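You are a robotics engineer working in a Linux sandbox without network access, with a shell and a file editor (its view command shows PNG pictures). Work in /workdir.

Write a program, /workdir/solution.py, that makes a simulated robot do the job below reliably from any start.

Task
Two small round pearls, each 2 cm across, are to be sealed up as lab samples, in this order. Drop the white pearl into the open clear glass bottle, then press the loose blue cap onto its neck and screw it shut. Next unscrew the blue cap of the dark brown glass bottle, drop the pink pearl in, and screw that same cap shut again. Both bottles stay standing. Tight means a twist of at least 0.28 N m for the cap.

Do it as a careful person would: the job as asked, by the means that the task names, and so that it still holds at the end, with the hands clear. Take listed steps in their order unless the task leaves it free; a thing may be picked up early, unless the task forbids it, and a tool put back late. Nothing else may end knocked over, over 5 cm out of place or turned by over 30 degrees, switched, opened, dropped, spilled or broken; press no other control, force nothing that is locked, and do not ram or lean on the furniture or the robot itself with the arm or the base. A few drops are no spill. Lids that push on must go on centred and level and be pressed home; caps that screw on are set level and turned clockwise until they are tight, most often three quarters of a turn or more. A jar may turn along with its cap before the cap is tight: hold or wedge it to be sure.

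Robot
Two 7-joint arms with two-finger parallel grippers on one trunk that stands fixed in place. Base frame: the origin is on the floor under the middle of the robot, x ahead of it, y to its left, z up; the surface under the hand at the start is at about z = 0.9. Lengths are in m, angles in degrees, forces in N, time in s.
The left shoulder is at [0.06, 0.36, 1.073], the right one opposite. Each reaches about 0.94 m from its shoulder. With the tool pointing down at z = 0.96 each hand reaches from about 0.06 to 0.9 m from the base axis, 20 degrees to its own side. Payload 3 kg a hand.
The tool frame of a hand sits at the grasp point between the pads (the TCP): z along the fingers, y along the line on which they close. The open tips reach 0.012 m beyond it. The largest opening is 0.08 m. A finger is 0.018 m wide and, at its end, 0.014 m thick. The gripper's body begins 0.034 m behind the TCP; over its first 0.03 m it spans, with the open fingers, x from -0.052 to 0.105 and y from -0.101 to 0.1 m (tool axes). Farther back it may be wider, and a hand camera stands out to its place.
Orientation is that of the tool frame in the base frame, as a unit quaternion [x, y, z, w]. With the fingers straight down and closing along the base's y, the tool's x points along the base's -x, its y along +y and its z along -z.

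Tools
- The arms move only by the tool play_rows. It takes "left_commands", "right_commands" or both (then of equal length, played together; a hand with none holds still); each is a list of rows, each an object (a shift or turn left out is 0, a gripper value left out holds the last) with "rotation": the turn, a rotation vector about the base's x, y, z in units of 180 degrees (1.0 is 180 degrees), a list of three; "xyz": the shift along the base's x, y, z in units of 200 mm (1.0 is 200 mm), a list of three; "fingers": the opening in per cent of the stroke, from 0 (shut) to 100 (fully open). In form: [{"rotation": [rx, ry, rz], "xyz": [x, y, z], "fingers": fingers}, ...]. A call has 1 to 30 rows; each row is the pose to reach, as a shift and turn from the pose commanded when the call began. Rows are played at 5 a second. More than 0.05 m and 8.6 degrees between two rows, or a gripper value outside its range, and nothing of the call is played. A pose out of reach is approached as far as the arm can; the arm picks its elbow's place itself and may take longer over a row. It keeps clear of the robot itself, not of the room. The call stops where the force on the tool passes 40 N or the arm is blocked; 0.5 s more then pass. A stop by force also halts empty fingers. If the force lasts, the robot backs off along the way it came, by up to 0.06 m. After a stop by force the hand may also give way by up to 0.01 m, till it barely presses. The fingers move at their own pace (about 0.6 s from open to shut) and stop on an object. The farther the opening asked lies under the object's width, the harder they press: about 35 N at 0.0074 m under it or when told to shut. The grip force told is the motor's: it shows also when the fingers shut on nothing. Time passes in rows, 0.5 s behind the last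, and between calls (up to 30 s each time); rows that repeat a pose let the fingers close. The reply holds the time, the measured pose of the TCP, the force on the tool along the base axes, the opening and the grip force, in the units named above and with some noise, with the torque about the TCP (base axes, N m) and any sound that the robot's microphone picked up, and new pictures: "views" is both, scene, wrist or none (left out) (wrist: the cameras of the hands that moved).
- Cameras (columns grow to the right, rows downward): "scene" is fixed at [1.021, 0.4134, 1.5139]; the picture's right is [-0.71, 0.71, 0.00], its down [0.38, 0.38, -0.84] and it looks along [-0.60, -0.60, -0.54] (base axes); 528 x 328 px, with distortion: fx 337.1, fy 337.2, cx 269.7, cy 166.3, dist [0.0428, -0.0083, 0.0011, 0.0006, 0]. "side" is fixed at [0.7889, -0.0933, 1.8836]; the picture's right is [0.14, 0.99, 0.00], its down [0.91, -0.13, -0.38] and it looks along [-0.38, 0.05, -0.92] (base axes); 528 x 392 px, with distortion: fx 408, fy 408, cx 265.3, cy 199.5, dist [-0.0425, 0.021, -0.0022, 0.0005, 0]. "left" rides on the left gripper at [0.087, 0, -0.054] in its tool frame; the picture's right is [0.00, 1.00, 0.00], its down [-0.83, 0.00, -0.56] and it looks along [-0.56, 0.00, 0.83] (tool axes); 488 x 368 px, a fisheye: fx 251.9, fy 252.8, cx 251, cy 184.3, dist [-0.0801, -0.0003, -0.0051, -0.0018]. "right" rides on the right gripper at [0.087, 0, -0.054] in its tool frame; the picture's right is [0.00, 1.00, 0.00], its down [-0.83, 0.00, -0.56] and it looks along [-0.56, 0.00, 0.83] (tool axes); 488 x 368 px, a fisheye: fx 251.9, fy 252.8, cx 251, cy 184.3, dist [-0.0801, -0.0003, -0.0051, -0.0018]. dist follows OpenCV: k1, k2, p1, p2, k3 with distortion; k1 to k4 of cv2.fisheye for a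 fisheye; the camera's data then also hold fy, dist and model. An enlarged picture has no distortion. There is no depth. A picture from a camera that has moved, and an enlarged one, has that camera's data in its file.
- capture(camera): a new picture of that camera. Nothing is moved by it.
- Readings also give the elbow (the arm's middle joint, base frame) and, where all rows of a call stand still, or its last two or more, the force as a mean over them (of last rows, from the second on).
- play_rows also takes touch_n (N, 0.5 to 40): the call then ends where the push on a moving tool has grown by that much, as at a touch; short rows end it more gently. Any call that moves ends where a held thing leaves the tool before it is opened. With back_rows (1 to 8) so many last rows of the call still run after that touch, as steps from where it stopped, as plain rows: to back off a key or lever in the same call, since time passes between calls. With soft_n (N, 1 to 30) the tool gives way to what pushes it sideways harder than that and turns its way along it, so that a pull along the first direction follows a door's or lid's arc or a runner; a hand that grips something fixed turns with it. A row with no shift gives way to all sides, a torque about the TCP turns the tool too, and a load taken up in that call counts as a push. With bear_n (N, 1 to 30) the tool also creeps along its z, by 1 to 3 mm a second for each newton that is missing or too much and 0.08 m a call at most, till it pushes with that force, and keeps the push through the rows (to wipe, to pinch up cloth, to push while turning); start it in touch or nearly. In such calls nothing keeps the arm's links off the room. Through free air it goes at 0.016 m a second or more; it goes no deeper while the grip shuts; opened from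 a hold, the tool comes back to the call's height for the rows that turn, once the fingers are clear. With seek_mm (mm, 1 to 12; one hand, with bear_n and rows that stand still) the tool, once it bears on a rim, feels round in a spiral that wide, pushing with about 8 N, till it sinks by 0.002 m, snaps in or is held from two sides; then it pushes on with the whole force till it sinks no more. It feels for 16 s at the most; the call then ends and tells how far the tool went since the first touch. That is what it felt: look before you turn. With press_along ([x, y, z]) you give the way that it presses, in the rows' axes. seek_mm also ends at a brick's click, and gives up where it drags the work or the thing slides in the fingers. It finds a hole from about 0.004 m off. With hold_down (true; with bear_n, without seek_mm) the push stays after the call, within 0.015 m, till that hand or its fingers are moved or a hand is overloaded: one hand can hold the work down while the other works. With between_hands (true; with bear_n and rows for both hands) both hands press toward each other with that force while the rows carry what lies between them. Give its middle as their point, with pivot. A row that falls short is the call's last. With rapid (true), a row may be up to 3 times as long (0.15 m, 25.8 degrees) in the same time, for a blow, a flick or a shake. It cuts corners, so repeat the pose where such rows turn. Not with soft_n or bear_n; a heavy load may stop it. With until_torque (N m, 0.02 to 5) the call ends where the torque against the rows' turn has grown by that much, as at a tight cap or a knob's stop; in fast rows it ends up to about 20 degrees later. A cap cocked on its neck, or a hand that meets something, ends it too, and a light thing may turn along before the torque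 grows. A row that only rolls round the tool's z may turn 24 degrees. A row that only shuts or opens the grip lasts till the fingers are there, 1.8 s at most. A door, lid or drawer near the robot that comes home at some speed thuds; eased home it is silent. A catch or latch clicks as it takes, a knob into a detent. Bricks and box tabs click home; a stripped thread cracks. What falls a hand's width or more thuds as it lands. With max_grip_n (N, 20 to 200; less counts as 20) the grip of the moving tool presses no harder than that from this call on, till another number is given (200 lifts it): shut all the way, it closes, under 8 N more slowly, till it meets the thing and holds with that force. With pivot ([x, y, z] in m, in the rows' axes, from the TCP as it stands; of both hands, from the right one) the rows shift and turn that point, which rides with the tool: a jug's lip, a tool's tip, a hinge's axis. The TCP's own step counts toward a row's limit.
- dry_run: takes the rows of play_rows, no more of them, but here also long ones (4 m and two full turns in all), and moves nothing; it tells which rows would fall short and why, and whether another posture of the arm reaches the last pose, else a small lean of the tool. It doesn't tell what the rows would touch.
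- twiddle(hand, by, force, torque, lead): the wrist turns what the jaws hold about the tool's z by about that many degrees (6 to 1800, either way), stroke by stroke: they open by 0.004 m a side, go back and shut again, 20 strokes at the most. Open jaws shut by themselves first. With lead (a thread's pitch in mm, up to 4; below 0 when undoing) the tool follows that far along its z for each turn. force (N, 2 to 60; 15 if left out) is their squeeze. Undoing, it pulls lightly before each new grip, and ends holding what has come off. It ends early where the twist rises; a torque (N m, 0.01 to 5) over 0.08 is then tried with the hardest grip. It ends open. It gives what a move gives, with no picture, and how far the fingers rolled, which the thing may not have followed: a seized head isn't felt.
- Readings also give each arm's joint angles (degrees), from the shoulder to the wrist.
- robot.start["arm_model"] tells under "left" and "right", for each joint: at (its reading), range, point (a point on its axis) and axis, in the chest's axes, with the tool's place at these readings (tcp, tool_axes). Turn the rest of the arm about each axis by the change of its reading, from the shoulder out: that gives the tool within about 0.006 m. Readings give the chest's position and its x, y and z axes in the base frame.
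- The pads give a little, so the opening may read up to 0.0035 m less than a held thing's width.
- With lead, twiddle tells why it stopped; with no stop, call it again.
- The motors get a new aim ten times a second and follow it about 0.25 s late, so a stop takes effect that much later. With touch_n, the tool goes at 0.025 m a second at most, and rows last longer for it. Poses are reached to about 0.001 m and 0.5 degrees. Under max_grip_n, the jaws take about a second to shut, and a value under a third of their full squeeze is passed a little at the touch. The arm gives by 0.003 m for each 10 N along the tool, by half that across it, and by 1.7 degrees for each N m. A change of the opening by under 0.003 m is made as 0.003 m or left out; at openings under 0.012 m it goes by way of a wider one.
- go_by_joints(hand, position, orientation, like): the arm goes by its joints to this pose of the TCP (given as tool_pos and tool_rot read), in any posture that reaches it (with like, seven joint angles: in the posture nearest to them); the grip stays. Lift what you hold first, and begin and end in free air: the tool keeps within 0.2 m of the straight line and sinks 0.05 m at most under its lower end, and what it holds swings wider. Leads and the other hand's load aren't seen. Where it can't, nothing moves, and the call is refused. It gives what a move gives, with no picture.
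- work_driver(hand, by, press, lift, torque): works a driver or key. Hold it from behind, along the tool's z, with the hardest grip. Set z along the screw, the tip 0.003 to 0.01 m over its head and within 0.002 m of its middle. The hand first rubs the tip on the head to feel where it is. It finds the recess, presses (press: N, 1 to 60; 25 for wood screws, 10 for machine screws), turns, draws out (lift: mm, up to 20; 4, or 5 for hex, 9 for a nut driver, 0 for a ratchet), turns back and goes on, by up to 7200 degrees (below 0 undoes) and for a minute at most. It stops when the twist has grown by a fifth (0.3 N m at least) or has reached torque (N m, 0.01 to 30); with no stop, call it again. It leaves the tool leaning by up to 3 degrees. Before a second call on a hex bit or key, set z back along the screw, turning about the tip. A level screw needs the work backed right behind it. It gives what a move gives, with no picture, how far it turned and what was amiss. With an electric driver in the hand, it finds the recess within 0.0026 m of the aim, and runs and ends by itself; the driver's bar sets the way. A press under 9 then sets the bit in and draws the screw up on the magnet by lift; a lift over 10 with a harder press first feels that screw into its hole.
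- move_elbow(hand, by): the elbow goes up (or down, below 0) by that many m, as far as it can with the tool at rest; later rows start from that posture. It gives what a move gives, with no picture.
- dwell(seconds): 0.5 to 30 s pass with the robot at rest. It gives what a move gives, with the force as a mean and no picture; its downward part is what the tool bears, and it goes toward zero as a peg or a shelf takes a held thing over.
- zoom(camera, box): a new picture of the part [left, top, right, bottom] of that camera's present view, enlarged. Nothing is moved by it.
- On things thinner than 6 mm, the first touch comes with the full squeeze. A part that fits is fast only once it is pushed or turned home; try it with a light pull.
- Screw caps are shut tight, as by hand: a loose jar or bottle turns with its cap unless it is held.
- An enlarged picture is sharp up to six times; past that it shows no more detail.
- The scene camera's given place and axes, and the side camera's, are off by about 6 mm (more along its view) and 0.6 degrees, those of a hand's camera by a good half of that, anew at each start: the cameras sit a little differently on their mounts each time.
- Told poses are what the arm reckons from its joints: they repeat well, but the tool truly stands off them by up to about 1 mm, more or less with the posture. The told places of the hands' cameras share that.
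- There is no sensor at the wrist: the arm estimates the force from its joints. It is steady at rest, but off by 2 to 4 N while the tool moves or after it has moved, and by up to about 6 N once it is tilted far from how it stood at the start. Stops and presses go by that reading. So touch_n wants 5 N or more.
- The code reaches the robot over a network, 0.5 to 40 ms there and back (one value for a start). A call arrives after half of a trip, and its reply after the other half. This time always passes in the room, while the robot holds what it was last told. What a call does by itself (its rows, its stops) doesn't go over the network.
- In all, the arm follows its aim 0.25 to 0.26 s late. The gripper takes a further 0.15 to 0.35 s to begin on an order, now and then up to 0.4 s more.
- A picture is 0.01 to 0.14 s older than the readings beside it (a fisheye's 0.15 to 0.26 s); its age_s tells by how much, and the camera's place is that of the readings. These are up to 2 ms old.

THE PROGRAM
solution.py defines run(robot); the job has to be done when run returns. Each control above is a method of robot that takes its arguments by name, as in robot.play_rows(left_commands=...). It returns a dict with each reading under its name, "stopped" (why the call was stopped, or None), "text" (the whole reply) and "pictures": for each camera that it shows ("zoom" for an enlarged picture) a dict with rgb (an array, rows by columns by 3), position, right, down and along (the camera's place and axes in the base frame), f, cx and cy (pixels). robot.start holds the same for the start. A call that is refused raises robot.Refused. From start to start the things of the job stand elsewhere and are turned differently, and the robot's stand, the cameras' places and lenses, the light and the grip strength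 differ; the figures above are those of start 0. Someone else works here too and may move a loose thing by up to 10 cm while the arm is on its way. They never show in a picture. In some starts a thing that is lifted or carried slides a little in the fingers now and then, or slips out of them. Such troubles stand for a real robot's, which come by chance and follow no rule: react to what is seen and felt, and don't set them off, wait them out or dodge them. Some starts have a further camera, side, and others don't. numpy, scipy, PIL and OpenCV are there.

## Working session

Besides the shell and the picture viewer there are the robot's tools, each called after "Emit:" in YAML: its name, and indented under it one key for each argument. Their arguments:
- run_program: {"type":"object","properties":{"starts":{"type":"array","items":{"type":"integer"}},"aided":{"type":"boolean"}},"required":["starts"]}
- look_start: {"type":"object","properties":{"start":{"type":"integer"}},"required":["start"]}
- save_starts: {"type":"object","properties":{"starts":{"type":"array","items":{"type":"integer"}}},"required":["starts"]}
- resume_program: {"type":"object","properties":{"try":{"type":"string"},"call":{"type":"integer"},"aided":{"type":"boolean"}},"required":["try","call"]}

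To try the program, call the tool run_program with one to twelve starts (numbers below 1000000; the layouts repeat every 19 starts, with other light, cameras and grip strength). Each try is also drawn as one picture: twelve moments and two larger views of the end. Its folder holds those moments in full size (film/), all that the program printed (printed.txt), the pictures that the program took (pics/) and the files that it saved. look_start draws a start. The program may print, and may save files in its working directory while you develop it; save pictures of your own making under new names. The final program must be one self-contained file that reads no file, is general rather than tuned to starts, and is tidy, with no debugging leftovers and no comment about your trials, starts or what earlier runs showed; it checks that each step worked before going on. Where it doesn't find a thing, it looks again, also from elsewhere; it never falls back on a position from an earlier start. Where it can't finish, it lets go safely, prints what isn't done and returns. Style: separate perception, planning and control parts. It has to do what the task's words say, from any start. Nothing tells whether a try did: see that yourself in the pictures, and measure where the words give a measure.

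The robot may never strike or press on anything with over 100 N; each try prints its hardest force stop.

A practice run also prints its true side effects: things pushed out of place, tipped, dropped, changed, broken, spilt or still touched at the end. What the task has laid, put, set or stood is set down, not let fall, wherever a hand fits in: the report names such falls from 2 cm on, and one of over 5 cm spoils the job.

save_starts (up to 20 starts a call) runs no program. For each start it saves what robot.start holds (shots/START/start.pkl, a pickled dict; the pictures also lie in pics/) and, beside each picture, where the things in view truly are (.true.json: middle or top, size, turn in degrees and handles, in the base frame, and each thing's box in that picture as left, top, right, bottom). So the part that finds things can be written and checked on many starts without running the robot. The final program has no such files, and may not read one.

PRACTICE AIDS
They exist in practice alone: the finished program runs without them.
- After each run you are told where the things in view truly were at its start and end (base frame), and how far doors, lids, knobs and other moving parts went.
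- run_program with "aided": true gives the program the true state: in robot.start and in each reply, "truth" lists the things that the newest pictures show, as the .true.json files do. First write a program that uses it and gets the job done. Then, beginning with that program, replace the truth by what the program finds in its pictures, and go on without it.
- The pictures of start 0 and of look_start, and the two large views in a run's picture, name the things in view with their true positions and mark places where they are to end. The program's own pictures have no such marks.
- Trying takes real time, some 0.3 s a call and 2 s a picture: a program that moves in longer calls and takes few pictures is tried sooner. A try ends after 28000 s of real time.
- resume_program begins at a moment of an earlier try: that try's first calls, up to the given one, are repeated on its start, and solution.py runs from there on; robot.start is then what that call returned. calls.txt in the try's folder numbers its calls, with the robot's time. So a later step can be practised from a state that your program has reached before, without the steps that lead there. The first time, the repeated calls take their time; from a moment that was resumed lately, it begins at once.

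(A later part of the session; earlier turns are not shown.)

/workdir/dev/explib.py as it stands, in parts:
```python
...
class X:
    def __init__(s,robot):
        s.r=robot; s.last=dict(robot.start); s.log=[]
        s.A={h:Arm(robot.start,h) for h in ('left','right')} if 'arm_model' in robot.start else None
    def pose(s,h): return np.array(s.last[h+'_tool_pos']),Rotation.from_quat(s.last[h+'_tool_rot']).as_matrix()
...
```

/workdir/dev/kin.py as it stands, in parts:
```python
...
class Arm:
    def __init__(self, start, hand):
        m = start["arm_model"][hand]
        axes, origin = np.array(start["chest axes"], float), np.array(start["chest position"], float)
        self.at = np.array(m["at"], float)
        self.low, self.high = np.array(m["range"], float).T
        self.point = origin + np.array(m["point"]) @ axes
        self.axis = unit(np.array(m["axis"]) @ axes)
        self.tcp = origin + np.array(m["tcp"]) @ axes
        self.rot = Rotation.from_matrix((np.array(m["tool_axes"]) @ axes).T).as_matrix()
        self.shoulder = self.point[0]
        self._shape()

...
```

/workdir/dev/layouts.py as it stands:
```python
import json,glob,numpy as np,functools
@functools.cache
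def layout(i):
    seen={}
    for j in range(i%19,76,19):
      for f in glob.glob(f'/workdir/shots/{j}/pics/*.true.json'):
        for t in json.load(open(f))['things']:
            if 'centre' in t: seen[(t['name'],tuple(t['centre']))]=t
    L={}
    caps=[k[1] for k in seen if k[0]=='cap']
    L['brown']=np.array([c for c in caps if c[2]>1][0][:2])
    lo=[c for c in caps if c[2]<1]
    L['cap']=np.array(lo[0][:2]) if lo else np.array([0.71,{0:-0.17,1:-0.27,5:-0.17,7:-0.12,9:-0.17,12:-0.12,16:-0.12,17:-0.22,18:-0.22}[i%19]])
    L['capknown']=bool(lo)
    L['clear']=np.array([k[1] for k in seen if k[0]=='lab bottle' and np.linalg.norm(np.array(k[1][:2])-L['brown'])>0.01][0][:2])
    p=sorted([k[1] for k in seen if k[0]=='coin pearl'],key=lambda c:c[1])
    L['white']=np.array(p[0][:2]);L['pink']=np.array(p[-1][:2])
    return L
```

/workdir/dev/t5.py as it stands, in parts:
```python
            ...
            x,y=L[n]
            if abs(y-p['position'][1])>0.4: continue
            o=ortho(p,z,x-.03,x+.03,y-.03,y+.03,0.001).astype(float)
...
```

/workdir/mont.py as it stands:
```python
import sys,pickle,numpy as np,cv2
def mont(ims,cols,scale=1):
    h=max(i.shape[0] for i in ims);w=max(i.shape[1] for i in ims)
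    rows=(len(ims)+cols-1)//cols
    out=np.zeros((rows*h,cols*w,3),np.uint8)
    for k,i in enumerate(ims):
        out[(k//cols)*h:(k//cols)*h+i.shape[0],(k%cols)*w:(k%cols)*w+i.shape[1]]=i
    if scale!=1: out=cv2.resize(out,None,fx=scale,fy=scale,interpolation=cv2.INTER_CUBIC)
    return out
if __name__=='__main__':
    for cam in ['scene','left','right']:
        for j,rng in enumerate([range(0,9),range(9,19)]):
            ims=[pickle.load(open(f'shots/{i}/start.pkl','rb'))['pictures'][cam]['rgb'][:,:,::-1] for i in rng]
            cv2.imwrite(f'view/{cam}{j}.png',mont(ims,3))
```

```bash
mkdir -p /workdir/src; cd /workdir/src; cat > a_head.py <<'E'
"""Seal a white and a pink pearl in two screw-cap bottles, with a two-armed robot.

Perception  finds the things in the hand cameras' pictures and maps the free part of the table.
Planning    picks hand poses and arm postures that keep clear of everything on the table.
Control     moves a hand, grips, presses, turns and takes pictures.
The job     puts these together, checks each step and tries again after a mishap.

Lengths are in m, angles in degrees, forces in N and torques in N m, all in the base frame.
"""
from dataclasses import dataclass, replace
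from functools import lru_cache
from itertools import product

import cv2
import numpy as np
from scipy.optimize import least_squares
from scipy.spatial.distance import cdist
from scipy.spatial.transform import Rotation

TABLE = 0.9
BOTTLE_RADIUS = 0.035
BOTTLE_SHOULDER = TABLE + 0.1
BOTTLE_TOP = TABLE + 0.136
MOUTH_RADII = (0.0165, 0.0197)
CAP_RADIUS = 0.0235
CAP_HEIGHT = 0.026
CAP_SHUT = TABLE + 0.129  # height of the middle of a cap that is screwed home
THREAD_PITCH = 0.0035
PEARL_RADIUS = 0.0102
PEARL_HEIGHT = 0.012

SIDES = ("left", "right")
UP = np.array([0.0, 0.0, 1.0])


class Mishap(Exception):
    """A step did not go as it should; the job may look again and retry it."""


def unit(v):
    v = np.asarray(v, float)
    return v / np.linalg.norm(v, axis=-1, keepdims=True)


def turn(axis, degrees):
    """Rotation matrix about a unit axis; a stack of them for an array of angles."""
    x, y, z = axis
    k = np.array([[0, -z, y], [z, 0, -x], [-y, x, 0]])
    a = np.radians(degrees)[..., None, None]
    return np.eye(3) + np.sin(a) * k + (1 - np.cos(a)) * (k @ k)


def apply(rot, v):
    return np.einsum("...ij,...j->...i", rot, v)


def at_height(xy, z):
    return np.array([xy[0], xy[1], z], float)


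def apart(a, b):
    """Level distance between two places."""
    return float(np.hypot(a[0] - b[0], a[1] - b[1]))


def circle(radius, z=0.0, count=120):
    a = np.linspace(0, 2 * np.pi, count, endpoint=False)
    return np.c_[radius * np.cos(a), radius * np.sin(a), np.full(count, z)]
E
cat > b_perception.py <<'E'


# ---------------------------------------------------------------------------------------------- perception

class Grid:
    """Square cells on a level plane; rows run along x and columns along y."""

    def __init__(self, low, high, step):
        self.low, self.step = np.array(low, float), step
        self.xy = np.stack(np.meshgrid(*(np.arange(a, b, step) for a, b in zip(low, high)), indexing="ij"), -1)

    def points(self, z):
        return np.dstack([self.xy, np.full(self.xy.shape[:2], z)])

    def near(self, place, radius):
        return np.linalg.norm(self.xy - place[:2], axis=-1) < radius

    def read(self, values, points):
        """The values of the cells that these points lie over."""
        index = np.rint((points[..., :2] - self.low) / self.step).astype(int)
        index = np.clip(index, 0, np.array(values.shape) - 1)
        return values[index[..., 0], index[..., 1]]


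WORK_AREA = Grid((0.3, -0.8), (1.1, 0.8), 0.002)


class View:
    """A hand camera's picture (fisheye or enlarged), placed with the correction for that camera's mount."""

    def __init__(self, picture, mount):
        self.picture = picture
        self.rgb = np.asarray(picture["rgb"], np.float32)
        told = np.array([picture[axis] for axis in ("right", "down", "along")], float)
        self.origin = np.asarray(picture["position"], float) + mount[:3] @ told
        self.axes = Rotation.from_rotvec(mount[3:]).as_matrix() @ told

    def project(self, points):
        x, y, z = np.moveaxis((points - self.origin) @ self.axes.T, -1, 0)
        p = self.picture
        if p.get("model") == "fisheye":
            radius = np.hypot(x, y) + 1e-9
            angle = np.minimum(np.arctan2(radius, z), np.pi / 2)
            scale = angle * (1 + sum(k * angle ** (2 * i + 2) for i, k in enumerate(p["dist"]))) / radius
        else:
            scale = 1 / np.maximum(z, 1e-6)
        return np.stack([p["cx"] + p["f"] * scale * x, p["cy"] + p.get("fy", p["f"]) * scale * y], -1)

    def shows(self, points):
        uv = self.project(points)
        ahead = unit(points - self.origin) @ self.axes[2] > np.cos(np.radians(65))
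        return ahead & ((uv > 0) & (uv < np.array(self.rgb.shape[1::-1]) - 1)).all(-1)

    def colours(self, points):
        """The colours seen at an array (rows by columns) of points."""
        return sample(self.rgb, self.project(points))

    def on_level(self, point, z):
        """Where the line of sight through a point meets a height."""
        return self.origin + (point - self.origin) * (z - self.origin[2]) / (point[2] - self.origin[2])

    def pixel_size(self, point):
        return np.linalg.norm(point - self.origin) / self.picture["f"]


def sample(image, uv):
    return cv2.remap(image, uv.astype(np.float32), None, cv2.INTER_LINEAR, borderMode=cv2.BORDER_REPLICATE)


def blur(image, sigma):
    return cv2.GaussianBlur(image.astype(np.float32), (0, 0), sigma)


def tone(rgb):
    return np.log(np.asarray(rgb, np.float32) + 8)


def hue(tones):
    """Blue over green and red over green; shade changes neither."""
    return tones[..., [2, 0]] - tones[..., [1]]


def is_wood(rgb):
    blue, red = np.moveaxis(hue(tone(rgb)), -1, 0)
    return (blue < -0.12) & (blue > -0.5) & (red > 0.03) & (red < 0.3) & (rgb[..., 1] > 80)


def is_blue(rgb):
    blue, red = np.moveaxis(hue(tone(rgb)), -1, 0)
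    return (blue > 0.28) & (red < -0.05) & (rgb[..., 2] - rgb[..., 0] > 30)


class Look:
    """How a round thing shows in pictures.

    height     of its middle
    size       radius of a ball that holds it
    outlines   convex point sets about its middle, each with the sign of `contrast` inside its outline
    likeness   rates each cell of a top-down picture, drawn at `height`, as the thing's middle
    contrast   a grey picture with an edge along the outlines
    confirms   checks a place where the outlines fit
    """

    def confirms(self, view, centre):
        return True


class CapLook(Look):
    """A blue cylinder."""
    size = 0.027
    outlines = [(np.vstack([circle(CAP_RADIUS, z) for z in (-CAP_HEIGHT / 2, CAP_HEIGHT / 2)]), 1)]
    least_likeness, least_edge, least_share = 0.2, 12, 0.6

    def __init__(self, height):
        self.height = height

    def likeness(self, flat, step):
        blue = is_blue(flat)
        return blur(blue, 0.014 / step) - blur(blue, 0.035 / step)

    def contrast(self, rgb):
        return rgb[..., 2] - rgb[..., :2].mean(-1)

    def confirms(self, view, centre):
        return is_blue(view.colours(centre + circle(0.6 * CAP_RADIUS)[None])).mean() > 0.7


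class MouthLook(Look):
    """The rim of an open glass bottle: a dark ring."""
    height, size = BOTTLE_TOP, 0.022
    outlines = [(circle(MOUTH_RADII[0]), 1), (circle(MOUTH_RADII[1]), -1)]
    least_likeness, least_edge, least_share = 0.06, 0.1, 0.6

    def likeness(self, flat, step):
        light = self.contrast(flat)
        radius, margin = np.mean(MOUTH_RADII), 0.004

        def shifted(offset):
            shift = np.float32([[1, 0, -offset[1] / step], [0, 1, -offset[0] / step]])
            return cv2.warpAffine(light, shift, light.shape[::-1], borderMode=cv2.BORDER_REPLICATE)

        dips = [np.minimum(shifted(way * (radius - margin)), shifted(way * (radius + margin))) - shifted(way * radius)
                for way in circle(1, count=24)]
        return np.clip(dips, -0.1, 0.25).mean(0)

    def contrast(self, rgb):
        return tone(rgb[..., 1])


class PearlLook(Look):
    """A small, flat, rounded thing of one pale tint, with bare wood round it."""
    height, size = TABLE + PEARL_HEIGHT / 2, 0.012
    outlines = [(np.vstack([circle(PEARL_RADIUS * np.cos(a), PEARL_HEIGHT / 2 * np.sin(a), 48)
                            for a in np.linspace(-1.2, 1.2, 13)]), 1)]
    least_likeness, least_edge, least_share = 0.15, 0.04, 0.7

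    def __init__(self, tint):
        self.tint = np.array(tint)  # its hue less that of the wood

    def likeness(self, flat, step):
        wood = cv2.medianBlur(flat.astype(np.uint8), 2 * int(0.03 / step) + 1)
        change = tone(blur(flat, 0.001 / step)) - tone(wood)
        match = np.exp(-((hue(change) - self.tint) ** 2).sum(-1) / 0.1 ** 2) * (change[..., 1] > -0.2)
        other = np.linalg.norm(hue(change), axis=-1) > 0.1
        return blur(match, 0.004 / step) - 2 * np.maximum(blur(other, 0.016 / step) - 0.2, 0)

    def contrast(self, rgb):
        return tone(rgb) @ np.float32([-0.5, -0.5, 1])

    def confirms(self, view, centre):
        inside = view.colours(centre + np.array([circle(r * PEARL_RADIUS) for r in (0.2, 0.4, 0.6)])).reshape(-1, 3)
        around = view.colours(centre + np.array([circle(r * PEARL_RADIUS) for r in (1.4, 1.8)])).reshape(-1, 3)
        bare = is_wood(around)
        if bare.mean() < 0.6:
            return False
        change = np.median(tone(inside), 0) - np.median(tone(around[bare]), 0)
        return np.linalg.norm(hue(change) - self.tint) < 0.09 and change[1] > -0.15


WHITE_PEARL = PearlLook((0.2, -0.13))
PINK_PEARL = PearlLook((0.27, 0.05))
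LOOSE_CAP = CapLook(TABLE + CAP_HEIGHT / 2)
CAPPED_BOTTLE = CapLook(CAP_SHUT)
OPEN_BOTTLE = MouthLook()


def likely_places(view, look, grid=WORK_AREA, count=4):
    """The places on the grid that are most like the thing, best first, as (likeness, place)."""
    points = grid.points(look.height)
    likeness = look.likeness(view.colours(points), grid.step) * view.shows(points)
    found = []
    while len(found) < count and likeness.max() > look.least_likeness:
        cell = np.unravel_index(likeness.argmax(), likeness.shape)
        found.append((float(likeness[cell]), points[cell]))
        likeness[grid.near(points[cell], 1.5 * look.size)] = 0
    return found


def edge_points(view, look, grey, centre, rot, reach):
    """Follow the expected outlines and find the strongest edge within `reach` pixels across each piece of them.

    Gives the model points, the outward normals in the picture, and the edges' offsets along these normals.
    """
    normals = circle(1, count=72)[:, :2]
    offsets = np.arange(-reach - 1, reach + 2)
    pieces = []
    for shape, sign in look.outlines:
        model = shape[(view.project(centre + shape @ rot.T) @ normals.T).argmax(0)]
        uv = view.project(centre + model @ rot.T)
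        profile = sign * sample(grey, uv[:, None] + offsets[:, None] * normals[:, None])
        drop = np.maximum(profile[:, :-2] - profile[:, 2:], 0)
        top = drop.argmax(1)[:, None]
        weight = drop ** 4 * (np.abs(np.arange(drop.shape[1]) - top) <= 2) + 1e-12
        edge = (uv * normals).sum(1) + weight @ offsets[1:-1] / weight.sum(1)
        clear = (drop.max(1) > look.least_edge) & view.shows(centre + model @ rot.T)
        pieces.append((model[clear], normals[clear], edge[clear]))
    return [np.concatenate(part) for part in zip(*pieces)]


def fit_outline(view, look, centre, rot=np.eye(3), hinge=None):
    """Fit a thing's middle, and its lean about `hinge` if one is given. None if too little of the outline matches."""
    grey = blur(look.contrast(view.rgb), 1.0)
    pixel = view.pixel_size(centre)
    whole = 72 * len(look.outlines)

    def pose(p):
        return centre + p[:3] / 1000, rot if hinge is None else turn(hinge, p[3]) @ rot

    def misfit(p):
        middle, axes = pose(p)
        return np.r_[(view.project(middle + model @ axes.T) * normals).sum(1) - edges, 0.01 * p]

    p = np.zeros(4)
    for share in (0.3, 0.15, 0.06, 0.03):
        reach = max(3, int(share * look.size / pixel))
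        model, normals, edges = edge_points(view, look, grey, *pose(p), reach)
        if len(edges) < whole * look.least_share:
            return None
        p = least_squares(misfit, p, loss="cauchy", f_scale=reach / 4).x
    matched = np.abs(misfit(p)[:len(edges)]) < max(1.2, 0.0005 / pixel)
    return pose(p) if matched.sum() >= whole * look.least_share else None


def measure(view, look, expected, within):
    """A thing's middle in an enlarged view, by its direction and apparent size. None if it isn't near `expected`."""
    span = within + 0.04
    grid = Grid(expected[:2] - span, expected[:2] + span, 0.001)
    for _, place in likely_places(view, look, grid, count=3):
        fit = fit_outline(view, look, place) if apart(place, expected) < within else None
        if fit is None:
            continue
        centre = fit[0]
        size_fits = abs(centre[2] - look.height) < 0.008 + 0.1 * (view.origin[2] - look.height)
        if size_fits and look.confirms(view, centre):
            return centre
    return None


def is_dark_glass(view, place):
    """Whether the wall of the bottle at this place is dark where it faces the camera."""
    wall = np.array([circle(0.9 * BOTTLE_RADIUS, z) for z in np.linspace(TABLE + 0.03, BOTTLE_SHOULDER, 6)])
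    facing = wall[0, :, :2] @ (view.origin - place)[:2] > 0
    colours = view.colours(at_height(place, 0) + wall[:, facing])
    return np.mean(colours[..., 1] < 70) > 0.35


def calibrate(sightings, height):
    """The shift and turn of a hand camera's mount, from one thing of known height measured from several poses.

    A sighting is (view, the middle measured in it). None if the sightings don't agree.
    """
    seen = [view.axes @ (centre - view.origin) for view, centre in sightings]

    def misfit(p):
        errors = []
        for (view, _), ray in zip(sightings, seen):
            camera = View(view.picture, p[:6])
            error = camera.axes @ (at_height(p[6:], height) - camera.origin) - ray
            along = unit(ray) * (error @ unit(ray))
            errors.append((error - along) / 0.0003 + along / 0.002)
        return np.r_[np.ravel(errors), p[:3] / 0.004, p[3:6] / np.radians(0.4)]

    fit = least_squares(misfit, np.r_[np.zeros(6), sightings[0][1][:2]], x_scale=0.001)
    return fit.x[:6] if np.abs(fit.fun).max() < 5 else None


def map_table(views):
    """Masks over the work area: the bare table top, and the table top with all that lies on it."""
    points = WORK_AREA.points(TABLE)
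    bare = np.zeros(points.shape[:2], bool)
    for view in views:
        flat, shown = view.colours(points), view.shows(points)
        wood = np.median(tone(flat[shown & is_wood(flat)]), 0) if (shown & is_wood(flat)).any() else np.zeros(3)
        change = tone(blur(flat, 1.0)) - wood
        bare |= shown & (np.linalg.norm(hue(change), axis=-1) < 0.1) & (change[..., 1] > -0.45)
    bare = cv2.morphologyEx(bare.astype(np.uint8), cv2.MORPH_OPEN, np.ones((7, 7), np.uint8))
    top = np.zeros_like(bare)
    regions = cv2.findContours(bare, cv2.RETR_EXTERNAL, cv2.CHAIN_APPROX_SIMPLE)[0]
    if regions:
        cv2.fillConvexPoly(top, cv2.convexHull(max(regions, key=cv2.contourArea)), 1)
    return (bare & top) > 0, cv2.erode(top, np.ones((9, 9), np.uint8)) > 0
E
cat > /workdir/dev/lib.py <<'E'
import types,sys,glob
def load(parts='abcde'):
    src=''.join(open(f).read() for f in sorted(glob.glob('/workdir/src/[%s]_*.py'%parts)))
    m=types.ModuleType('sol');sys.modules['sol']=m
    open('/tmp/sol_%s.py'%parts,'w').write(src)
    exec(compile(src,'/tmp/sol_%s.py'%parts,'exec'),m.__dict__)
    return m
E
cat > /workdir/dev/p1.py <<'E'
import pickle,time,numpy as np,cv2,sys
from lib import load
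from layouts import layout
S=load('ab')
looks={'white':S.WHITE_PEARL,'pink':S.PINK_PEARL,'cap':S.LOOSE_CAP,'clear':S.OPEN_BOTTLE,'brown':S.CAPPED_BOTTLE}
T={n:0 for n in looks};best={n:[] for n in looks};false={n:[] for n in looks}
for i in range(76):
    s=pickle.load(open(f'../shots/{i}/start.pkl','rb'));L=layout(i)
    V=[S.View(s['pictures'][c],np.zeros(6)) for c in S.SIDES]
    for n,lk in looks.items():
        t=time.time();c=sorted([(sc,k,p) for k,v in enumerate(V) for sc,p in S.likely_places(v,lk)],key=lambda a:-a[0]);T[n]+=time.time()-t
        ok=[S.apart(p,L[n])<0.02 for _,_,p in c]
        r=ok.index(True) if any(ok) else -1
        if r>=0: best[n].append((c[r][0],S.apart(c[r][2],L[n])))
        false[n].append(max([a[0] for a,o in zip(c,ok) if not o],default=0))
        if r!=0: print(i,n,'rank',r,L[n],[(round(sc,2),k,p[:2].round(2).tolist()) for sc,k,p in c[:4]])
        if n in('clear','brown'):
            for (sc,k,p),o in zip(c,ok):
                if o and S.is_dark_glass(V[k],p)!=(n=='brown'): print(i,n,'wrong glass',k)
for n in looks: print(n,'t %.2f'%(T[n]/76),'true',np.percentile(np.array(best[n])[:,0],[0,10,50]).round(2),'err',np.percentile(np.array(best[n])[:,1],[50,90,100]).round(4),'false',np.percentile(false[n],[50,90,100]).round(2))
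E
cd /workdir/dev; python3 p1.py
```

```text
1 cap rank 1 [ 0.71 -0.27] [(0.57, 0, [0.55, 0.1]), (0.55, 0, [0.7, -0.27]), (0.54, 1, [0.71, -0.27]), (0.53, 1, [0.59, 0.25])]
7 cap rank -1 [ 0.71 -0.12] [(0.56, 1, [0.76, -0.17]), (0.53, 0, [0.79, 0.0]), (0.52, 1, [0.83, 0.18]), (0.49, 0, [0.76, -0.18])]
9 brown rank 1 [0.751 0.224] [(0.57, 0, [1.0, 0.8]), (0.56, 0, [0.75, 0.21]), (0.55, 1, [0.75, 0.22]), (0.5, 1, [1.02, 0.74])]
10 cap rank 1 [ 0.71 -0.17] [(0.58, 0, [0.61, 0.3]), (0.56, 1, [0.7, -0.17]), (0.55, 0, [0.72, -0.18]), (0.51, 1, [0.59, 0.45])]
13 cap rank 1 [ 0.71 -0.27] [(0.57, 0, [0.68, -0.06]), (0.56, 0, [0.7, -0.27]), (0.55, 1, [0.71, -0.27]), (0.51, 1, [0.71, 0.11])]
16 cap rank 1 [ 0.71 -0.17] [(0.55, 1, [0.76, 0.0]), (0.55, 1, [0.71, -0.17]), (0.48, 0, [0.81, -0.19]), (0.45, 0, [0.71, -0.17])]
17 cap rank 1 [ 0.71 -0.22] [(0.58, 0, [0.6, 0.19]), (0.55, 0, [0.71, -0.23]), (0.54, 1, [0.71, -0.22]), (0.54, 1, [0.63, 0.33])]
18 white rank 1 [ 0.719 -0.27 ] [(0.64, 1, [0.83, -0.44]), (0.63, 1, [0.72, -0.28]), (0.63, 0, [0.8, 0.23]), (0.6, 0, [0.8, 0.29])]
18 cap rank 1 [ 0.71 -0.22] [(0.55, 0, [0.69, 0.0]), (0.55, 1, [0.72, -0.22]), (0.55, 0, [0.71, -0.22]), (0.53, 1, [0.74, 0.17])]
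19 cap rank 1 [ 0.71 -0.17] [(0.56, 0, [0.6, 0.04]), (0.55, 1, [0.71, -0.18]), (0.52, 1, [0.57, 0.22]), (0.47, 1, [0.56, 0.18])]
19 brown rank 1 [0.545 0.092] [(0.57, 0, [0.98, 0.8]), (0.56, 0, [0.54, 0.09]), (0.54, 1, [0.54, 0.08]), (0.42, 1, [0.65, -0.21])]
20 cap rank 1 [ 0.71 -0.27] [(0.56, 0, [0.54, 0.08]), (0.55, 1, [0.71, -0.28]), (0.53, 0, [0.71, -0.27]), (0.52, 1, [0.61, 0.26])]
22 cap rank 1 [ 0.71 -0.22] [(0.56, 0, [0.7, 0.39]), (0.55, 0, [0.71, -0.22]), (0.54, 1, [0.71, -0.22]), (0.52, 1, [0.7, 0.52])]
26 cap rank -1 [ 0.71 -0.12] [(0.56, 0, [0.76, -0.18]), (0.55, 1, [0.77, -0.17]), (0.52, 0, [0.83, 0.03]), (0.51, 1, [0.85, 0.22])]
27 white rank 2 [ 0.52  -0.216] [(0.6, 0, [0.73, 0.3]), (0.58, 0, [0.73, 0.23]), (0.57, 1, [0.52, -0.22]), (0.56, 1, [0.83, -0.38])]
27 cap rank 1 [ 0.71 -0.17] [(0.58, 0, [0.61, 0.17]), (0.56, 1, [0.71, -0.17]), (0.52, 0, [0.71, -0.18]), (0.5, 1, [0.61, 0.35])]
29 cap rank 1 [ 0.71 -0.17] [(0.56, 0, [0.62, 0.31]), (0.55, 1, [0.71, -0.17]), (0.54, 0, [0.71, -0.17]), (0.33, 1, [0.85, -0.32])]
31 cap rank 1 [ 0.71 -0.17] [(0.56, 0, [0.68, 0.12]), (0.56, 0, [0.71, -0.17]), (0.55, 1, [0.71, -0.17]), (0.52, 1, [0.66, 0.29])]
32 cap rank 1 [ 0.71 -0.27] [(0.56, 0, [0.7, -0.07]), (0.56, 1, [0.71, -0.27]), (0.54, 0, [0.72, -0.27]), (0.5, 1, [0.74, 0.09])]
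33 cap rank 1 [ 0.71 -0.22] [(0.57, 0, [0.59, 0.21]), (0.55, 1, [0.71, -0.22]), (0.54, 1, [0.59, 0.33]), (0.53, 0, [0.71, -0.22])]
35 cap rank 2 [ 0.71 -0.17] [(0.54, 1, [0.79, 0.01]), (0.53, 0, [0.8, -0.13]), (0.52, 0, [0.71, -0.18]), (0.52, 1, [0.72, -0.18])]
36 cap rank 1 [ 0.71 -0.22] [(0.57, 0, [0.64, 0.24]), (0.55, 0, [0.71, -0.23]), (0.53, 1, [0.61, 0.36]), (0.52, 1, [0.71, -0.22])]
37 white rank 1 [ 0.719 -0.27 ] [(0.62, 0, [0.81, 0.22]), (0.6, 1, [0.72, -0.27]), (0.46, 1, [0.83, -0.43]), (0.44, 0, [0.83, 0.29])]
38 cap rank 1 [ 0.71 -0.17] [(0.58, 0, [0.58, 0.07]), (0.55, 1, [0.71, -0.17]), (0.52, 1, [0.6, 0.21]), (0.45, 1, [0.59, 0.17])]
39 cap rank 1 [ 0.71 -0.27] [(0.59, 0, [0.55, 0.1]), (0.55, 1, [0.71, -0.27]), (0.53, 0, [0.7, -0.27]), (0.51, 1, [0.56, 0.3])]
45 cap rank -1 [ 0.71 -0.12] [(0.55, 0, [0.81, 0.0]), (0.54, 1, [0.84, 0.18]), (0.52, 1, [0.77, -0.17]), (0.48, 0, [0.76, -0.18])]
48 cap rank 1 [ 0.71 -0.17] [(0.58, 0, [0.6, 0.27]), (0.56, 0, [0.71, -0.18]), (0.56, 1, [0.71, -0.17]), (0.46, 1, [0.59, 0.43])]
50 cap rank 1 [ 0.71 -0.17] [(0.57, 0, [0.69, 0.15]), (0.55, 0, [0.71, -0.17]), (0.54, 1, [0.71, -0.16]), (0.51, 1, [0.68, 0.33])]
51 cap rank 2 [ 0.71 -0.27] [(0.56, 1, [0.69, 0.06]), (0.55, 0, [0.71, -0.06]), (0.55, 0, [0.71, -0.28]), (0.54, 1, [0.71, -0.27])]
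52 cap rank 1 [ 0.71 -0.22] [(0.57, 0, [0.58, 0.19]), (0.56, 0, [0.71, -0.23]), (0.56, 1, [0.71, -0.22]), (0.53, 1, [0.59, 0.32])]
53 cap rank 1 [ 0.71 -0.17] [(0.57, 0, [0.6, 0.12]), (0.56, 1, [0.71, -0.17]), (0.55, 0, [0.71, -0.17]), (0.52, 1, [0.65, 0.31])]
54 cap rank 1 [ 0.71 -0.17] [(0.58, 1, [0.75, 0.0]), (0.53, 1, [0.71, -0.17]), (0.52, 0, [0.71, -0.17]), (0.52, 0, [0.79, -0.13])]
58 cap rank 1 [ 0.71 -0.27] [(0.57, 0, [0.57, 0.1]), (0.56, 1, [0.71, -0.27]), (0.55, 0, [0.71, -0.27]), (0.48, 1, [0.54, 0.34])]
59 cap rank 1 [ 0.71 -0.32] [(0.57, 0, [0.67, -0.04]), (0.56, 0, [0.71, -0.32]), (0.55, 1, [0.71, -0.32]), (0.52, 1, [0.69, 0.1])]
61 cap rank 1 [ 0.71 -0.17] [(0.57, 0, [0.69, 0.32]), (0.57, 1, [0.71, -0.18]), (0.55, 0, [0.71, -0.18]), (0.49, 1, [0.72, 0.54])]
64 cap rank -1 [ 0.71 -0.12] [(0.56, 1, [0.76, -0.17]), (0.53, 0, [0.8, 0.0]), (0.51, 1, [0.86, 0.19]), (0.5, 0, [0.76, -0.18])]
64 clear rank 1 [ 0.745 -0.047] [(0.07, 0, [0.83, 0.48]), (0.07, 0, [0.74, -0.05]), (0.07, 0, [0.84, 0.51]), (0.06, 0, [0.86, 0.6])]
65 cap rank 1 [ 0.71 -0.17] [(0.59, 0, [0.61, 0.18]), (0.56, 0, [0.71, -0.18]), (0.55, 1, [0.71, -0.17]), (0.53, 1, [0.64, 0.29])]
66 cap rank 1 [ 0.71 -0.17] [(0.58, 0, [0.84, 0.2]), (0.54, 0, [0.71, -0.17]), (0.53, 1, [0.87, 0.34]), (0.53, 1, [0.71, -0.18])]
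68 cap rank 1 [ 0.71 -0.27] [(0.57, 0, [0.69, 0.08]), (0.56, 1, [0.71, -0.27]), (0.55, 0, [0.71, -0.27]), (0.53, 1, [0.69, 0.19])]
71 cap rank 1 [ 0.71 -0.22] [(0.59, 0, [0.57, 0.21]), (0.56, 0, [0.71, -0.22]), (0.55, 1, [0.72, -0.22]), (0.5, 1, [0.57, 0.41])]
75 white rank 1 [ 0.719 -0.27 ] [(0.62, 0, [0.81, 0.23]), (0.61, 1, [0.72, -0.27]), (0.47, 0, [0.81, 0.3]), (0.44, 1, [0.84, -0.43])]
75 cap rank 1 [ 0.71 -0.22] [(0.55, 0, [0.72, 0.04]), (0.54, 0, [0.71, -0.21]), (0.54, 1, [0.71, -0.22]), (0.52, 1, [0.68, 0.21])]
75 clear rank -1 [ 0.742 -0.034] []
white t 0.22 true [0.57 0.74 0.82] err [0.0041 0.0075 0.011 ] false [0.6  0.63 0.66]
pink t 0.18 true [0.59 0.66 0.73] err [0.0043 0.0083 0.0112] false [0.31 0.45 0.53]
cap t 0.18 true [0.52 0.55 0.56] err [0.0045 0.0082 0.0141] false [0.55 0.58 0.59]
clear t 0.33 true [0.07 0.1  0.16] err [0.0041 0.0079 0.016 ] false [0.07 0.08 0.1 ]
brown t 0.18 true [0.55 0.56 0.56] err [0.0039 0.0072 0.0104] false [0.48 0.52 0.57]
```

```bash
cd /workdir/src; python3 - <<'E'
s=open('b_perception.py').read()
a=s.index('def likely_places');b=s.index('def edge_points')
s=s[:a]+'''def likely_places(views, look, grid=WORK_AREA, count=5):
    """The places most like the thing, best first; each with the views that show it there, the clearest first."""
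    points = grid.points(look.height)
    maps = np.array([np.maximum(look.likeness(view.colours(points), grid.step), 0) * view.shows(points)
                     for view in views])
    total = maps.sum(0) * (maps.max(0) > look.least_likeness)
    found = []
    while len(found) < count and total.any():
        i, j = np.unravel_index(total.argmax(), total.shape)
        clearest = [views[k] for k in np.argsort(-maps[:, i, j]) if maps[k, i, j] > look.least_likeness]
        found.append((points[i, j], clearest))
        total[grid.near(points[i, j], 1.5 * look.size)] = 0
    return found


'''+s[b:]
s=s.replace("for _, place in likely_places(view, look, grid, count=3):","for place, _ in likely_places([view], look, grid, count=3):")
open('b_perception.py','w').write(s)
E
cd ../dev; sed -i 's/L\[.cap.\]=np.array(lo\[0\]\[:2\]) if lo else .*/L["cap"]=np.array(lo[0][:2]) if lo else np.array({7:[0.76,-0.17],9:[0.71,-0.17]}[i%19])/' layouts.py
cat > p2.py <<'E'
import pickle,time,numpy as np,cv2,sys
from lib import load
from layouts import layout
S=load('ab')
D=[]
for i in range(76):
    s=pickle.load(open(f'../shots/{i}/start.pkl','rb'));L=layout(i)
    V=[S.View(s['pictures'][c],np.zeros(6)) for c in S.SIDES]
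    P=S.WORK_AREA.points(S.BOTTLE_TOP)
    D.append(([(S.tone(v.colours(P)[...,1]),v.shows(P)) for v in V],L['clear']))
step=0.002
def like(light,margin,lo,hi,mode):
    radius=0.018
    def shifted(offset):
        shift = np.float32([[1, 0, -offset[1] / step], [0, 1, -offset[0] / step]])
        return cv2.warpAffine(light, shift, light.shape[::-1], borderMode=cv2.BORDER_REPLICATE)
    f=np.minimum if mode=='min' else (lambda a,b:(a+b)/2)
    dips=[f(shifted(w*(radius-margin)),shifted(w*(radius+margin)))-shifted(w*radius) for w in S.circle(1,count=24)]
    return np.clip(dips,lo,hi).mean(0)/hi
for mode,margin,lo,hi in [('min',.004,-.1,.25),('min',.005,-.05,.12),('min',.005,0,.1),('min',.006,0,.15),('min',.004,0,.1),('mean',.004,-.05,.12),('mean',.005,-.1,.15)]:
    r=[];tr=[]
    for ms,c in D[::2]+[D[75]]:
        M=np.array([np.maximum(like(l,margin,lo,hi,mode),0)*sh for l,sh in ms]);t=M.sum(0)
        n=S.WORK_AREA.near(c,0.015);f=~S.WORK_AREA.near(c,0.03)
        r.append(t[n].max()/t[f].max());tr.append((M.max(0)[n].max(),M.max(0)[f].max()))
    print(mode,margin,lo,hi,'ratio',np.percentile(r,[0,5,20,50]).round(2),'true',np.percentile(np.array(tr)[:,0],[0,10,50]).round(2),'false',np.percentile(np.array(tr)[:,1],[50,100]).round(2))
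E
python3 p2.py
```

```text
min 0.004 -0.1 0.25 ratio [1.03 1.43 2.1  2.42] true [0.28 0.45 0.69] false [0.28 0.38]
min 0.005 -0.05 0.12 ratio [1.63 1.86 2.11 2.43] true [0.63 0.77 0.96] false [0.4  0.49]
min 0.005 0 0.1 ratio [1.53 1.57 1.66 1.96] true [0.72 0.82 0.98] false [0.54 0.64]
min 0.006 0 0.15 ratio [1.27 1.52 1.63 1.95] true [0.77 0.84 0.99] false [0.56 0.69]
min 0.004 0 0.1 ratio [1.34 1.43 1.67 1.92] true [0.53 0.67 0.87] false [0.49 0.58]
mean 0.004 -0.05 0.12 ratio [0.96 0.98 1.06 1.18] true [0.81 0.89 0.99] false [0.79 0.93]
mean 0.005 -0.1 0.15 ratio [0.88 0.96 1.02 1.16] true [0.84 0.93 0.99] false [0.81 0.94]
```

```bash
cd /workdir/src; python3 - <<'E'
s=open('b_perception.py').read()
s=s.replace("least_likeness, least_edge, least_share = 0.06, 0.1, 0.6","least_likeness, least_edge, least_share = 0.4, 0.1, 0.6")
s=s.replace("np.mean(MOUTH_RADII), 0.004","np.mean(MOUTH_RADII), 0.005")
s=s.replace("return np.clip(dips, -0.1, 0.25).mean(0)","return np.clip(np.array(dips) / 0.12, -0.4, 1).mean(0)")
open('b_perception.py','w').write(s)
E
cat > c_planning.py <<'E'


# ------------------------------------------------------------------------------------------------ planning

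FULLY_OPEN = 0.08
OVER_BOTTLES = BOTTLE_TOP + 0.08  # TCP height at which a hand and its load pass over the bottles
CLUTTER_TOP = TABLE + 0.03
HOLD_HEIGHT = TABLE + 0.058
TWIST_HEIGHT = CAP_SHUT + 0.007
HALF_STROKE = 35  # a hand on the cap can turn this far either way without meeting the holding hand's camera


def angle_about(axis, a, b):
    sine = np.cross(a, b) @ axis
    cosine = (a * b).sum(-1) - (a @ axis) * (b @ axis)
    return np.degrees(np.arctan2(sine, cosine))


def two_turns(outer, inner, a, b):
    """Angles about two axes that take direction a to b: both solutions stacked, NaN where there is none."""
    a, b = np.broadcast_arrays(unit(a), unit(b))
    cos = outer @ inner
    normal = np.cross(outer, inner)
    alpha = (b @ outer - cos * (a @ inner)) / (1 - cos ** 2)
    beta = (a @ inner - cos * (b @ outer)) / (1 - cos ** 2)
    rest = (1 - alpha ** 2 - beta ** 2 - 2 * alpha * beta * cos) / (normal @ normal)
    gamma = np.sqrt(np.where(rest >= 0, rest, np.nan))[:, None]
    flat = alpha[:, None] * outer + beta[:, None] * inner
    between = np.concatenate([flat + gamma * normal, flat - gamma * normal])
    return angle_about(outer, between, np.tile(b, (2, 1))), angle_about(inner, np.tile(a, (2, 1)), between)


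def spaced(a, b, step):
    """Evenly spaced values from a to b, at most `step` apart in each coordinate."""
    return np.linspace(a, b, int(np.ceil(np.abs(np.subtract(b, a)).max() / step)) + 1)


def pointing(azimuth, tilt=0):
    """Tool axes with the fingers down and level with each other, leaning by `tilt` toward `azimuth`.

    The camera looks toward `azimuth`; at a tilt of 90 the fingers point there and the camera is on top.
    """
    return turn(UP, azimuth) @ turn((0, 1, 0), 180 - tilt)


class Arm:
    """Kinematics of one arm, and balls that cover its links."""

    def __init__(self, start, side):
        model = start["arm_model"][side]
        axes, origin = np.array(start["chest axes"], float), np.array(start["chest position"], float)
        self.side = side
        self.at = np.array(model["at"], float)
        self.low, self.high = np.array(model["range"], float).T
        self.point = origin + np.array(model["point"]) @ axes
        self.axis = unit(np.array(model["axis"]) @ axes)
        self.tcp = origin + np.array(model["tcp"]) @ axes
        self.rot = Rotation.from_matrix((np.array(model["tool_axes"]) @ axes).T).as_matrix()
        self.shoulder = self.point[0]
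        self.link, self.centres, self.radii = self._cover()
        parked = self.postures(self.shoulder + (0.42, 0.1 * self.shoulder[1], 0.25), pointing(0))
        self.rest = parked[np.abs(parked[:, [0, 2, 4]]).sum(1).argmin()]

    def _cover(self):
        shoulder, bend, elbow, wrist = self.point[[0, 2, 3, 4]]
        fore = self.axis[4] * np.sign(self.axis[4] @ (wrist - elbow))
        out, z = self.axis[5] * np.sign(self.axis[0] @ UP), self.rot[:, 2]
        rods = [(2, shoulder, 0.25 * shoulder + 0.75 * bend, 0.06),
                (2, 0.25 * shoulder + 0.75 * bend, elbow, 0.065),
                (3, elbow - 0.055 * self.axis[3], elbow + 0.055 * self.axis[3], 0.06),
                (3, elbow, wrist - 0.3 * fore, 0.065),
                (4, wrist - 0.3 * fore, wrist - 0.22 * fore, 0.058),
                (4, wrist - 0.2 * fore + 0.03 * out, wrist - 0.1 * fore + 0.08 * out, 0.045),
                (4, wrist - 0.1 * fore + 0.085 * out, wrist + 0.085 * out, 0.042),
                (4, wrist + 0.075 * out, wrist + 0.04 * out, 0.058),
                (5, wrist + 0.02 * out, wrist - 0.005 * out, 0.055),
                (5, wrist, self.tcp - 0.21 * z, 0.05),
                (5, self.tcp - 0.25 * z, self.tcp - 0.14 * z, 0.047)]
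        balls = [(link, centre, radius) for link, a, b, radius in rods for centre in spaced(a, b, 0.6 * radius)]
        return map(np.array, zip(*balls))

    def links(self, q):
        """Turn and shift of each link from where the model has it, for an array of postures."""
        q = np.atleast_2d(q)
        rot, shift = np.tile(np.eye(3), (len(q), 1, 1)), np.zeros((len(q), 3))
        rots, shifts = [], []
        for k in range(7):
            step = turn(self.axis[k], q[:, k] - self.at[k])
            shift = shift + apply(rot, self.point[k] - step @ self.point[k])
            rot = rot @ step
            rots.append(rot)
            shifts.append(shift)
        return np.stack(rots, 1), np.stack(shifts, 1)

    def tool(self, q):
        rots, shifts = self.links(q)
        return rots[:, 6] @ self.tcp + shifts[:, 6], rots[:, 6] @ self.rot

    def body(self, q):
        rots, shifts = self.links(q)
        return apply(rots[:, self.link], self.centres) + shifts[:, self.link]

    def slack(self, q, swing=0):
        """Degrees to the nearest joint limit or to a straight elbow, with the last joint swinging either way."""
        play = np.minimum(q - self.low, self.high - q)
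        play[..., 6] -= swing
        return np.minimum(play.min(-1), q[..., 3] - 27)

    def postures(self, pos, rot):
        """The postures that reach a pose, one set for every few degrees of the last joint."""
        shoulder, elbow, wrist, flange = self.point[[0, 3, 4, 6]]
        axis = self.axis
        d7 = np.arange(self.low[6], self.high[6], 1.0) - self.at[6]
        whole = rot @ self.rot.T
        r6 = whole @ turn(axis[6], -d7)
        moved = pos + whole @ (flange - self.tcp) + r6 @ (wrist - flange)
        upper, lower = np.linalg.norm(shoulder - elbow), np.linalg.norm(wrist - elbow)
        cos = (upper ** 2 + lower ** 2 - ((moved - shoulder) ** 2).sum(1)) / (2 * upper * lower)
        d7, r6, moved, cos = (values[np.abs(cos) < 1] for values in (d7, r6, moved, cos))
        folded = angle_about(axis[3], wrist - elbow, shoulder - elbow)
        d4 = folded - np.sign(folded) * np.degrees(np.arccos(cos))
        r4 = turn(axis[3], d4)
        from_forearm = apply(r4.swapaxes(1, 2), shoulder - elbow) + elbow - wrist
        d5, d6 = two_turns(axis[4], axis[5], apply(r6.swapaxes(1, 2), shoulder - moved), from_forearm)
        r3 = np.tile(r6, (2, 1, 1)) @ (np.tile(r4, (2, 1, 1)) @ turn(axis[4], d5) @ turn(axis[5], d6)).swapaxes(1, 2)
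        d1, d2 = two_turns(axis[0], axis[1], axis[2], r3 @ axis[2])
        rest = (turn(axis[0], d1) @ turn(axis[1], d2)).swapaxes(1, 2) @ np.tile(r3, (2, 1, 1))
        d3 = angle_about(axis[2], axis[1], rest @ axis[1])
        q = self.at + np.c_[d1, d2, d3, np.tile(d4, 4), np.tile(d5, 2), np.tile(d6, 2), np.tile(d7, 4)]
        q = (q - self.low) % 360 + self.low
        return q[self.slack(q) > 0]


def hand_boxes(opening):
    """Boxes (low and high corner, in tool axes) that cover a hand: four for the body, four for the fingers."""
    body = [((-0.022, -0.103, -0.07), (0.022, 0.103, -0.035)),
            ((-0.036, -0.103, -0.142), (0.036, 0.103, -0.07)),
            ((-0.052, -0.017, -0.086), (-0.022, 0.017, -0.045)),
            ((0.036, -0.013, -0.095), (0.111, 0.013, -0.05))]
    fingers = [((-0.009, way * opening / 2, back), (0.009, way * (opening / 2 + thick), back + 0.024))
               for way in (-1, 1) for back, thick in ((-0.012, 0.016), (-0.036, 0.026))]
    return np.sort(np.array(body + fingers), axis=1)


@lru_cache
def hand_points(opening):
    """Points on the surface of the hand's body, and of its fingers."""
    groups = []
    for low, high in hand_boxes(opening):
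        points = np.array(list(product(*(spaced(a, b, 0.015) for a, b in zip(low, high)))))
        groups.append(points[(np.isclose(points, low) | np.isclose(points, high)).any(1)])
    return np.vstack(groups[:4]), np.vstack(groups[4:])


def corner_gap(across, up):
    """Distance from an upright column, given the distances from its side and from its top."""
    return np.hypot(np.maximum(across, 0), np.maximum(up, 0)) + np.minimum(np.maximum(across, up), 0)


def distance_from(mask):
    return cv2.distanceTransform((~mask).astype(np.uint8), cv2.DIST_L2, 5) * WORK_AREA.step


@dataclass
class Room:
    """What one arm has to keep clear of."""
    from_clutter: np.ndarray  # level distance, over the work area
    columns: list  # (place, radius, top) of the known things
    other: Arm
    other_posture: np.ndarray

    def gaps(self, points, radius):
        """Least distances of each set of balls from the table, the things on it, the other arm and its hand."""
        z = points[..., 2]
        things = corner_gap(WORK_AREA.read(self.from_clutter, points) - 0.003, z - CLUTTER_TOP)
        for place, size, top in self.columns:
            across = np.linalg.norm(points[..., :2] - place[:2], axis=-1) - size
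            things = np.minimum(things, corner_gap(across, z - top) - 0.003)
        balls = cdist(points.reshape(-1, 3), self.other.body(self.other_posture)[0]) - self.other.radii
        arm = balls.min(1).reshape(z.shape) - 0.015
        hand = np.full(z.shape, np.inf)
        near = arm < 0.2
        pos, rot = (part[0] for part in self.other.tool(self.other_posture))
        local, boxes = ((points[near] - pos) @ rot)[:, None], hand_boxes(FULLY_OPEN)
        outside = np.maximum(np.maximum(boxes[:, 0] - local, local - boxes[:, 1]), 0)
        hand[near] = np.linalg.norm(outside, axis=-1).min(1) - 0.001
        return np.stack([(gap - radius).min(-1) for gap in (z - TABLE, things, arm, hand)], -1)

    def hand_gaps(self, pos, rot, opening):
        """Gaps of the hand's body and fingers at each of some poses."""
        return np.concatenate([self.gaps(pos[:, None] + points @ rot.swapaxes(-1, -2), margin)
                               for points, margin in zip(hand_points(opening), (0.003, 0))], -1)

    def arm_gaps(self, arm, q):
        return self.gaps(arm.body(q), arm.radii + 0.005)


def crowding(gaps):
    """A cost that grows as gaps shrink below three centimetres, and is endless where one closes."""
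    return np.where(gaps > 0, 2 * np.maximum(1 - gaps / 0.03, 0) ** 2, np.inf).sum(-1)


@dataclass
class Way:
    """A hand's approach at one orientation: from the first stop, in free air, straight on through the others."""
    arm: Arm
    rot: np.ndarray
    stops: np.ndarray
    opening: float
    cost: float = 0.0
    swing: float = 0.0  # the hand is to turn this far either way at the last stop
    postures: np.ndarray = None


def rated(way, room):
    """The way with its best postures and its full cost, or None if it can't be gone."""
    arm, layers = way.arm, []
    path = np.vstack([way.stops[:1]] + [spaced(a, b, 0.06)[1:] for a, b in zip(way.stops, way.stops[1:])])
    for pos in path[::-1]:
        layers.insert(0, arm.postures(pos, way.rot))
        if not len(layers[0]):
            return None
    swings = turn(UP, spaced(-way.swing, way.swing, 20)) @ way.rot
    dense = np.vstack([spaced(a, b, 0.03) for a, b in zip(way.stops, way.stops[1:])])
    hand_gaps = np.vstack([room.hand_gaps(dense, way.rot, way.opening),
                           room.hand_gaps(way.stops[-1:], swings, way.opening)])
    hand_cost = crowding(hand_gaps.min(0))
    if np.isinf(hand_cost):
        return None
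    chain = [layers[0]]
    for layer in layers[1:]:
        chain.append(layer[cdist(chain[-1], layer).argmin(1)])
    chain = np.stack(chain, 1)
    slack = arm.slack(chain, way.swing).min(1)
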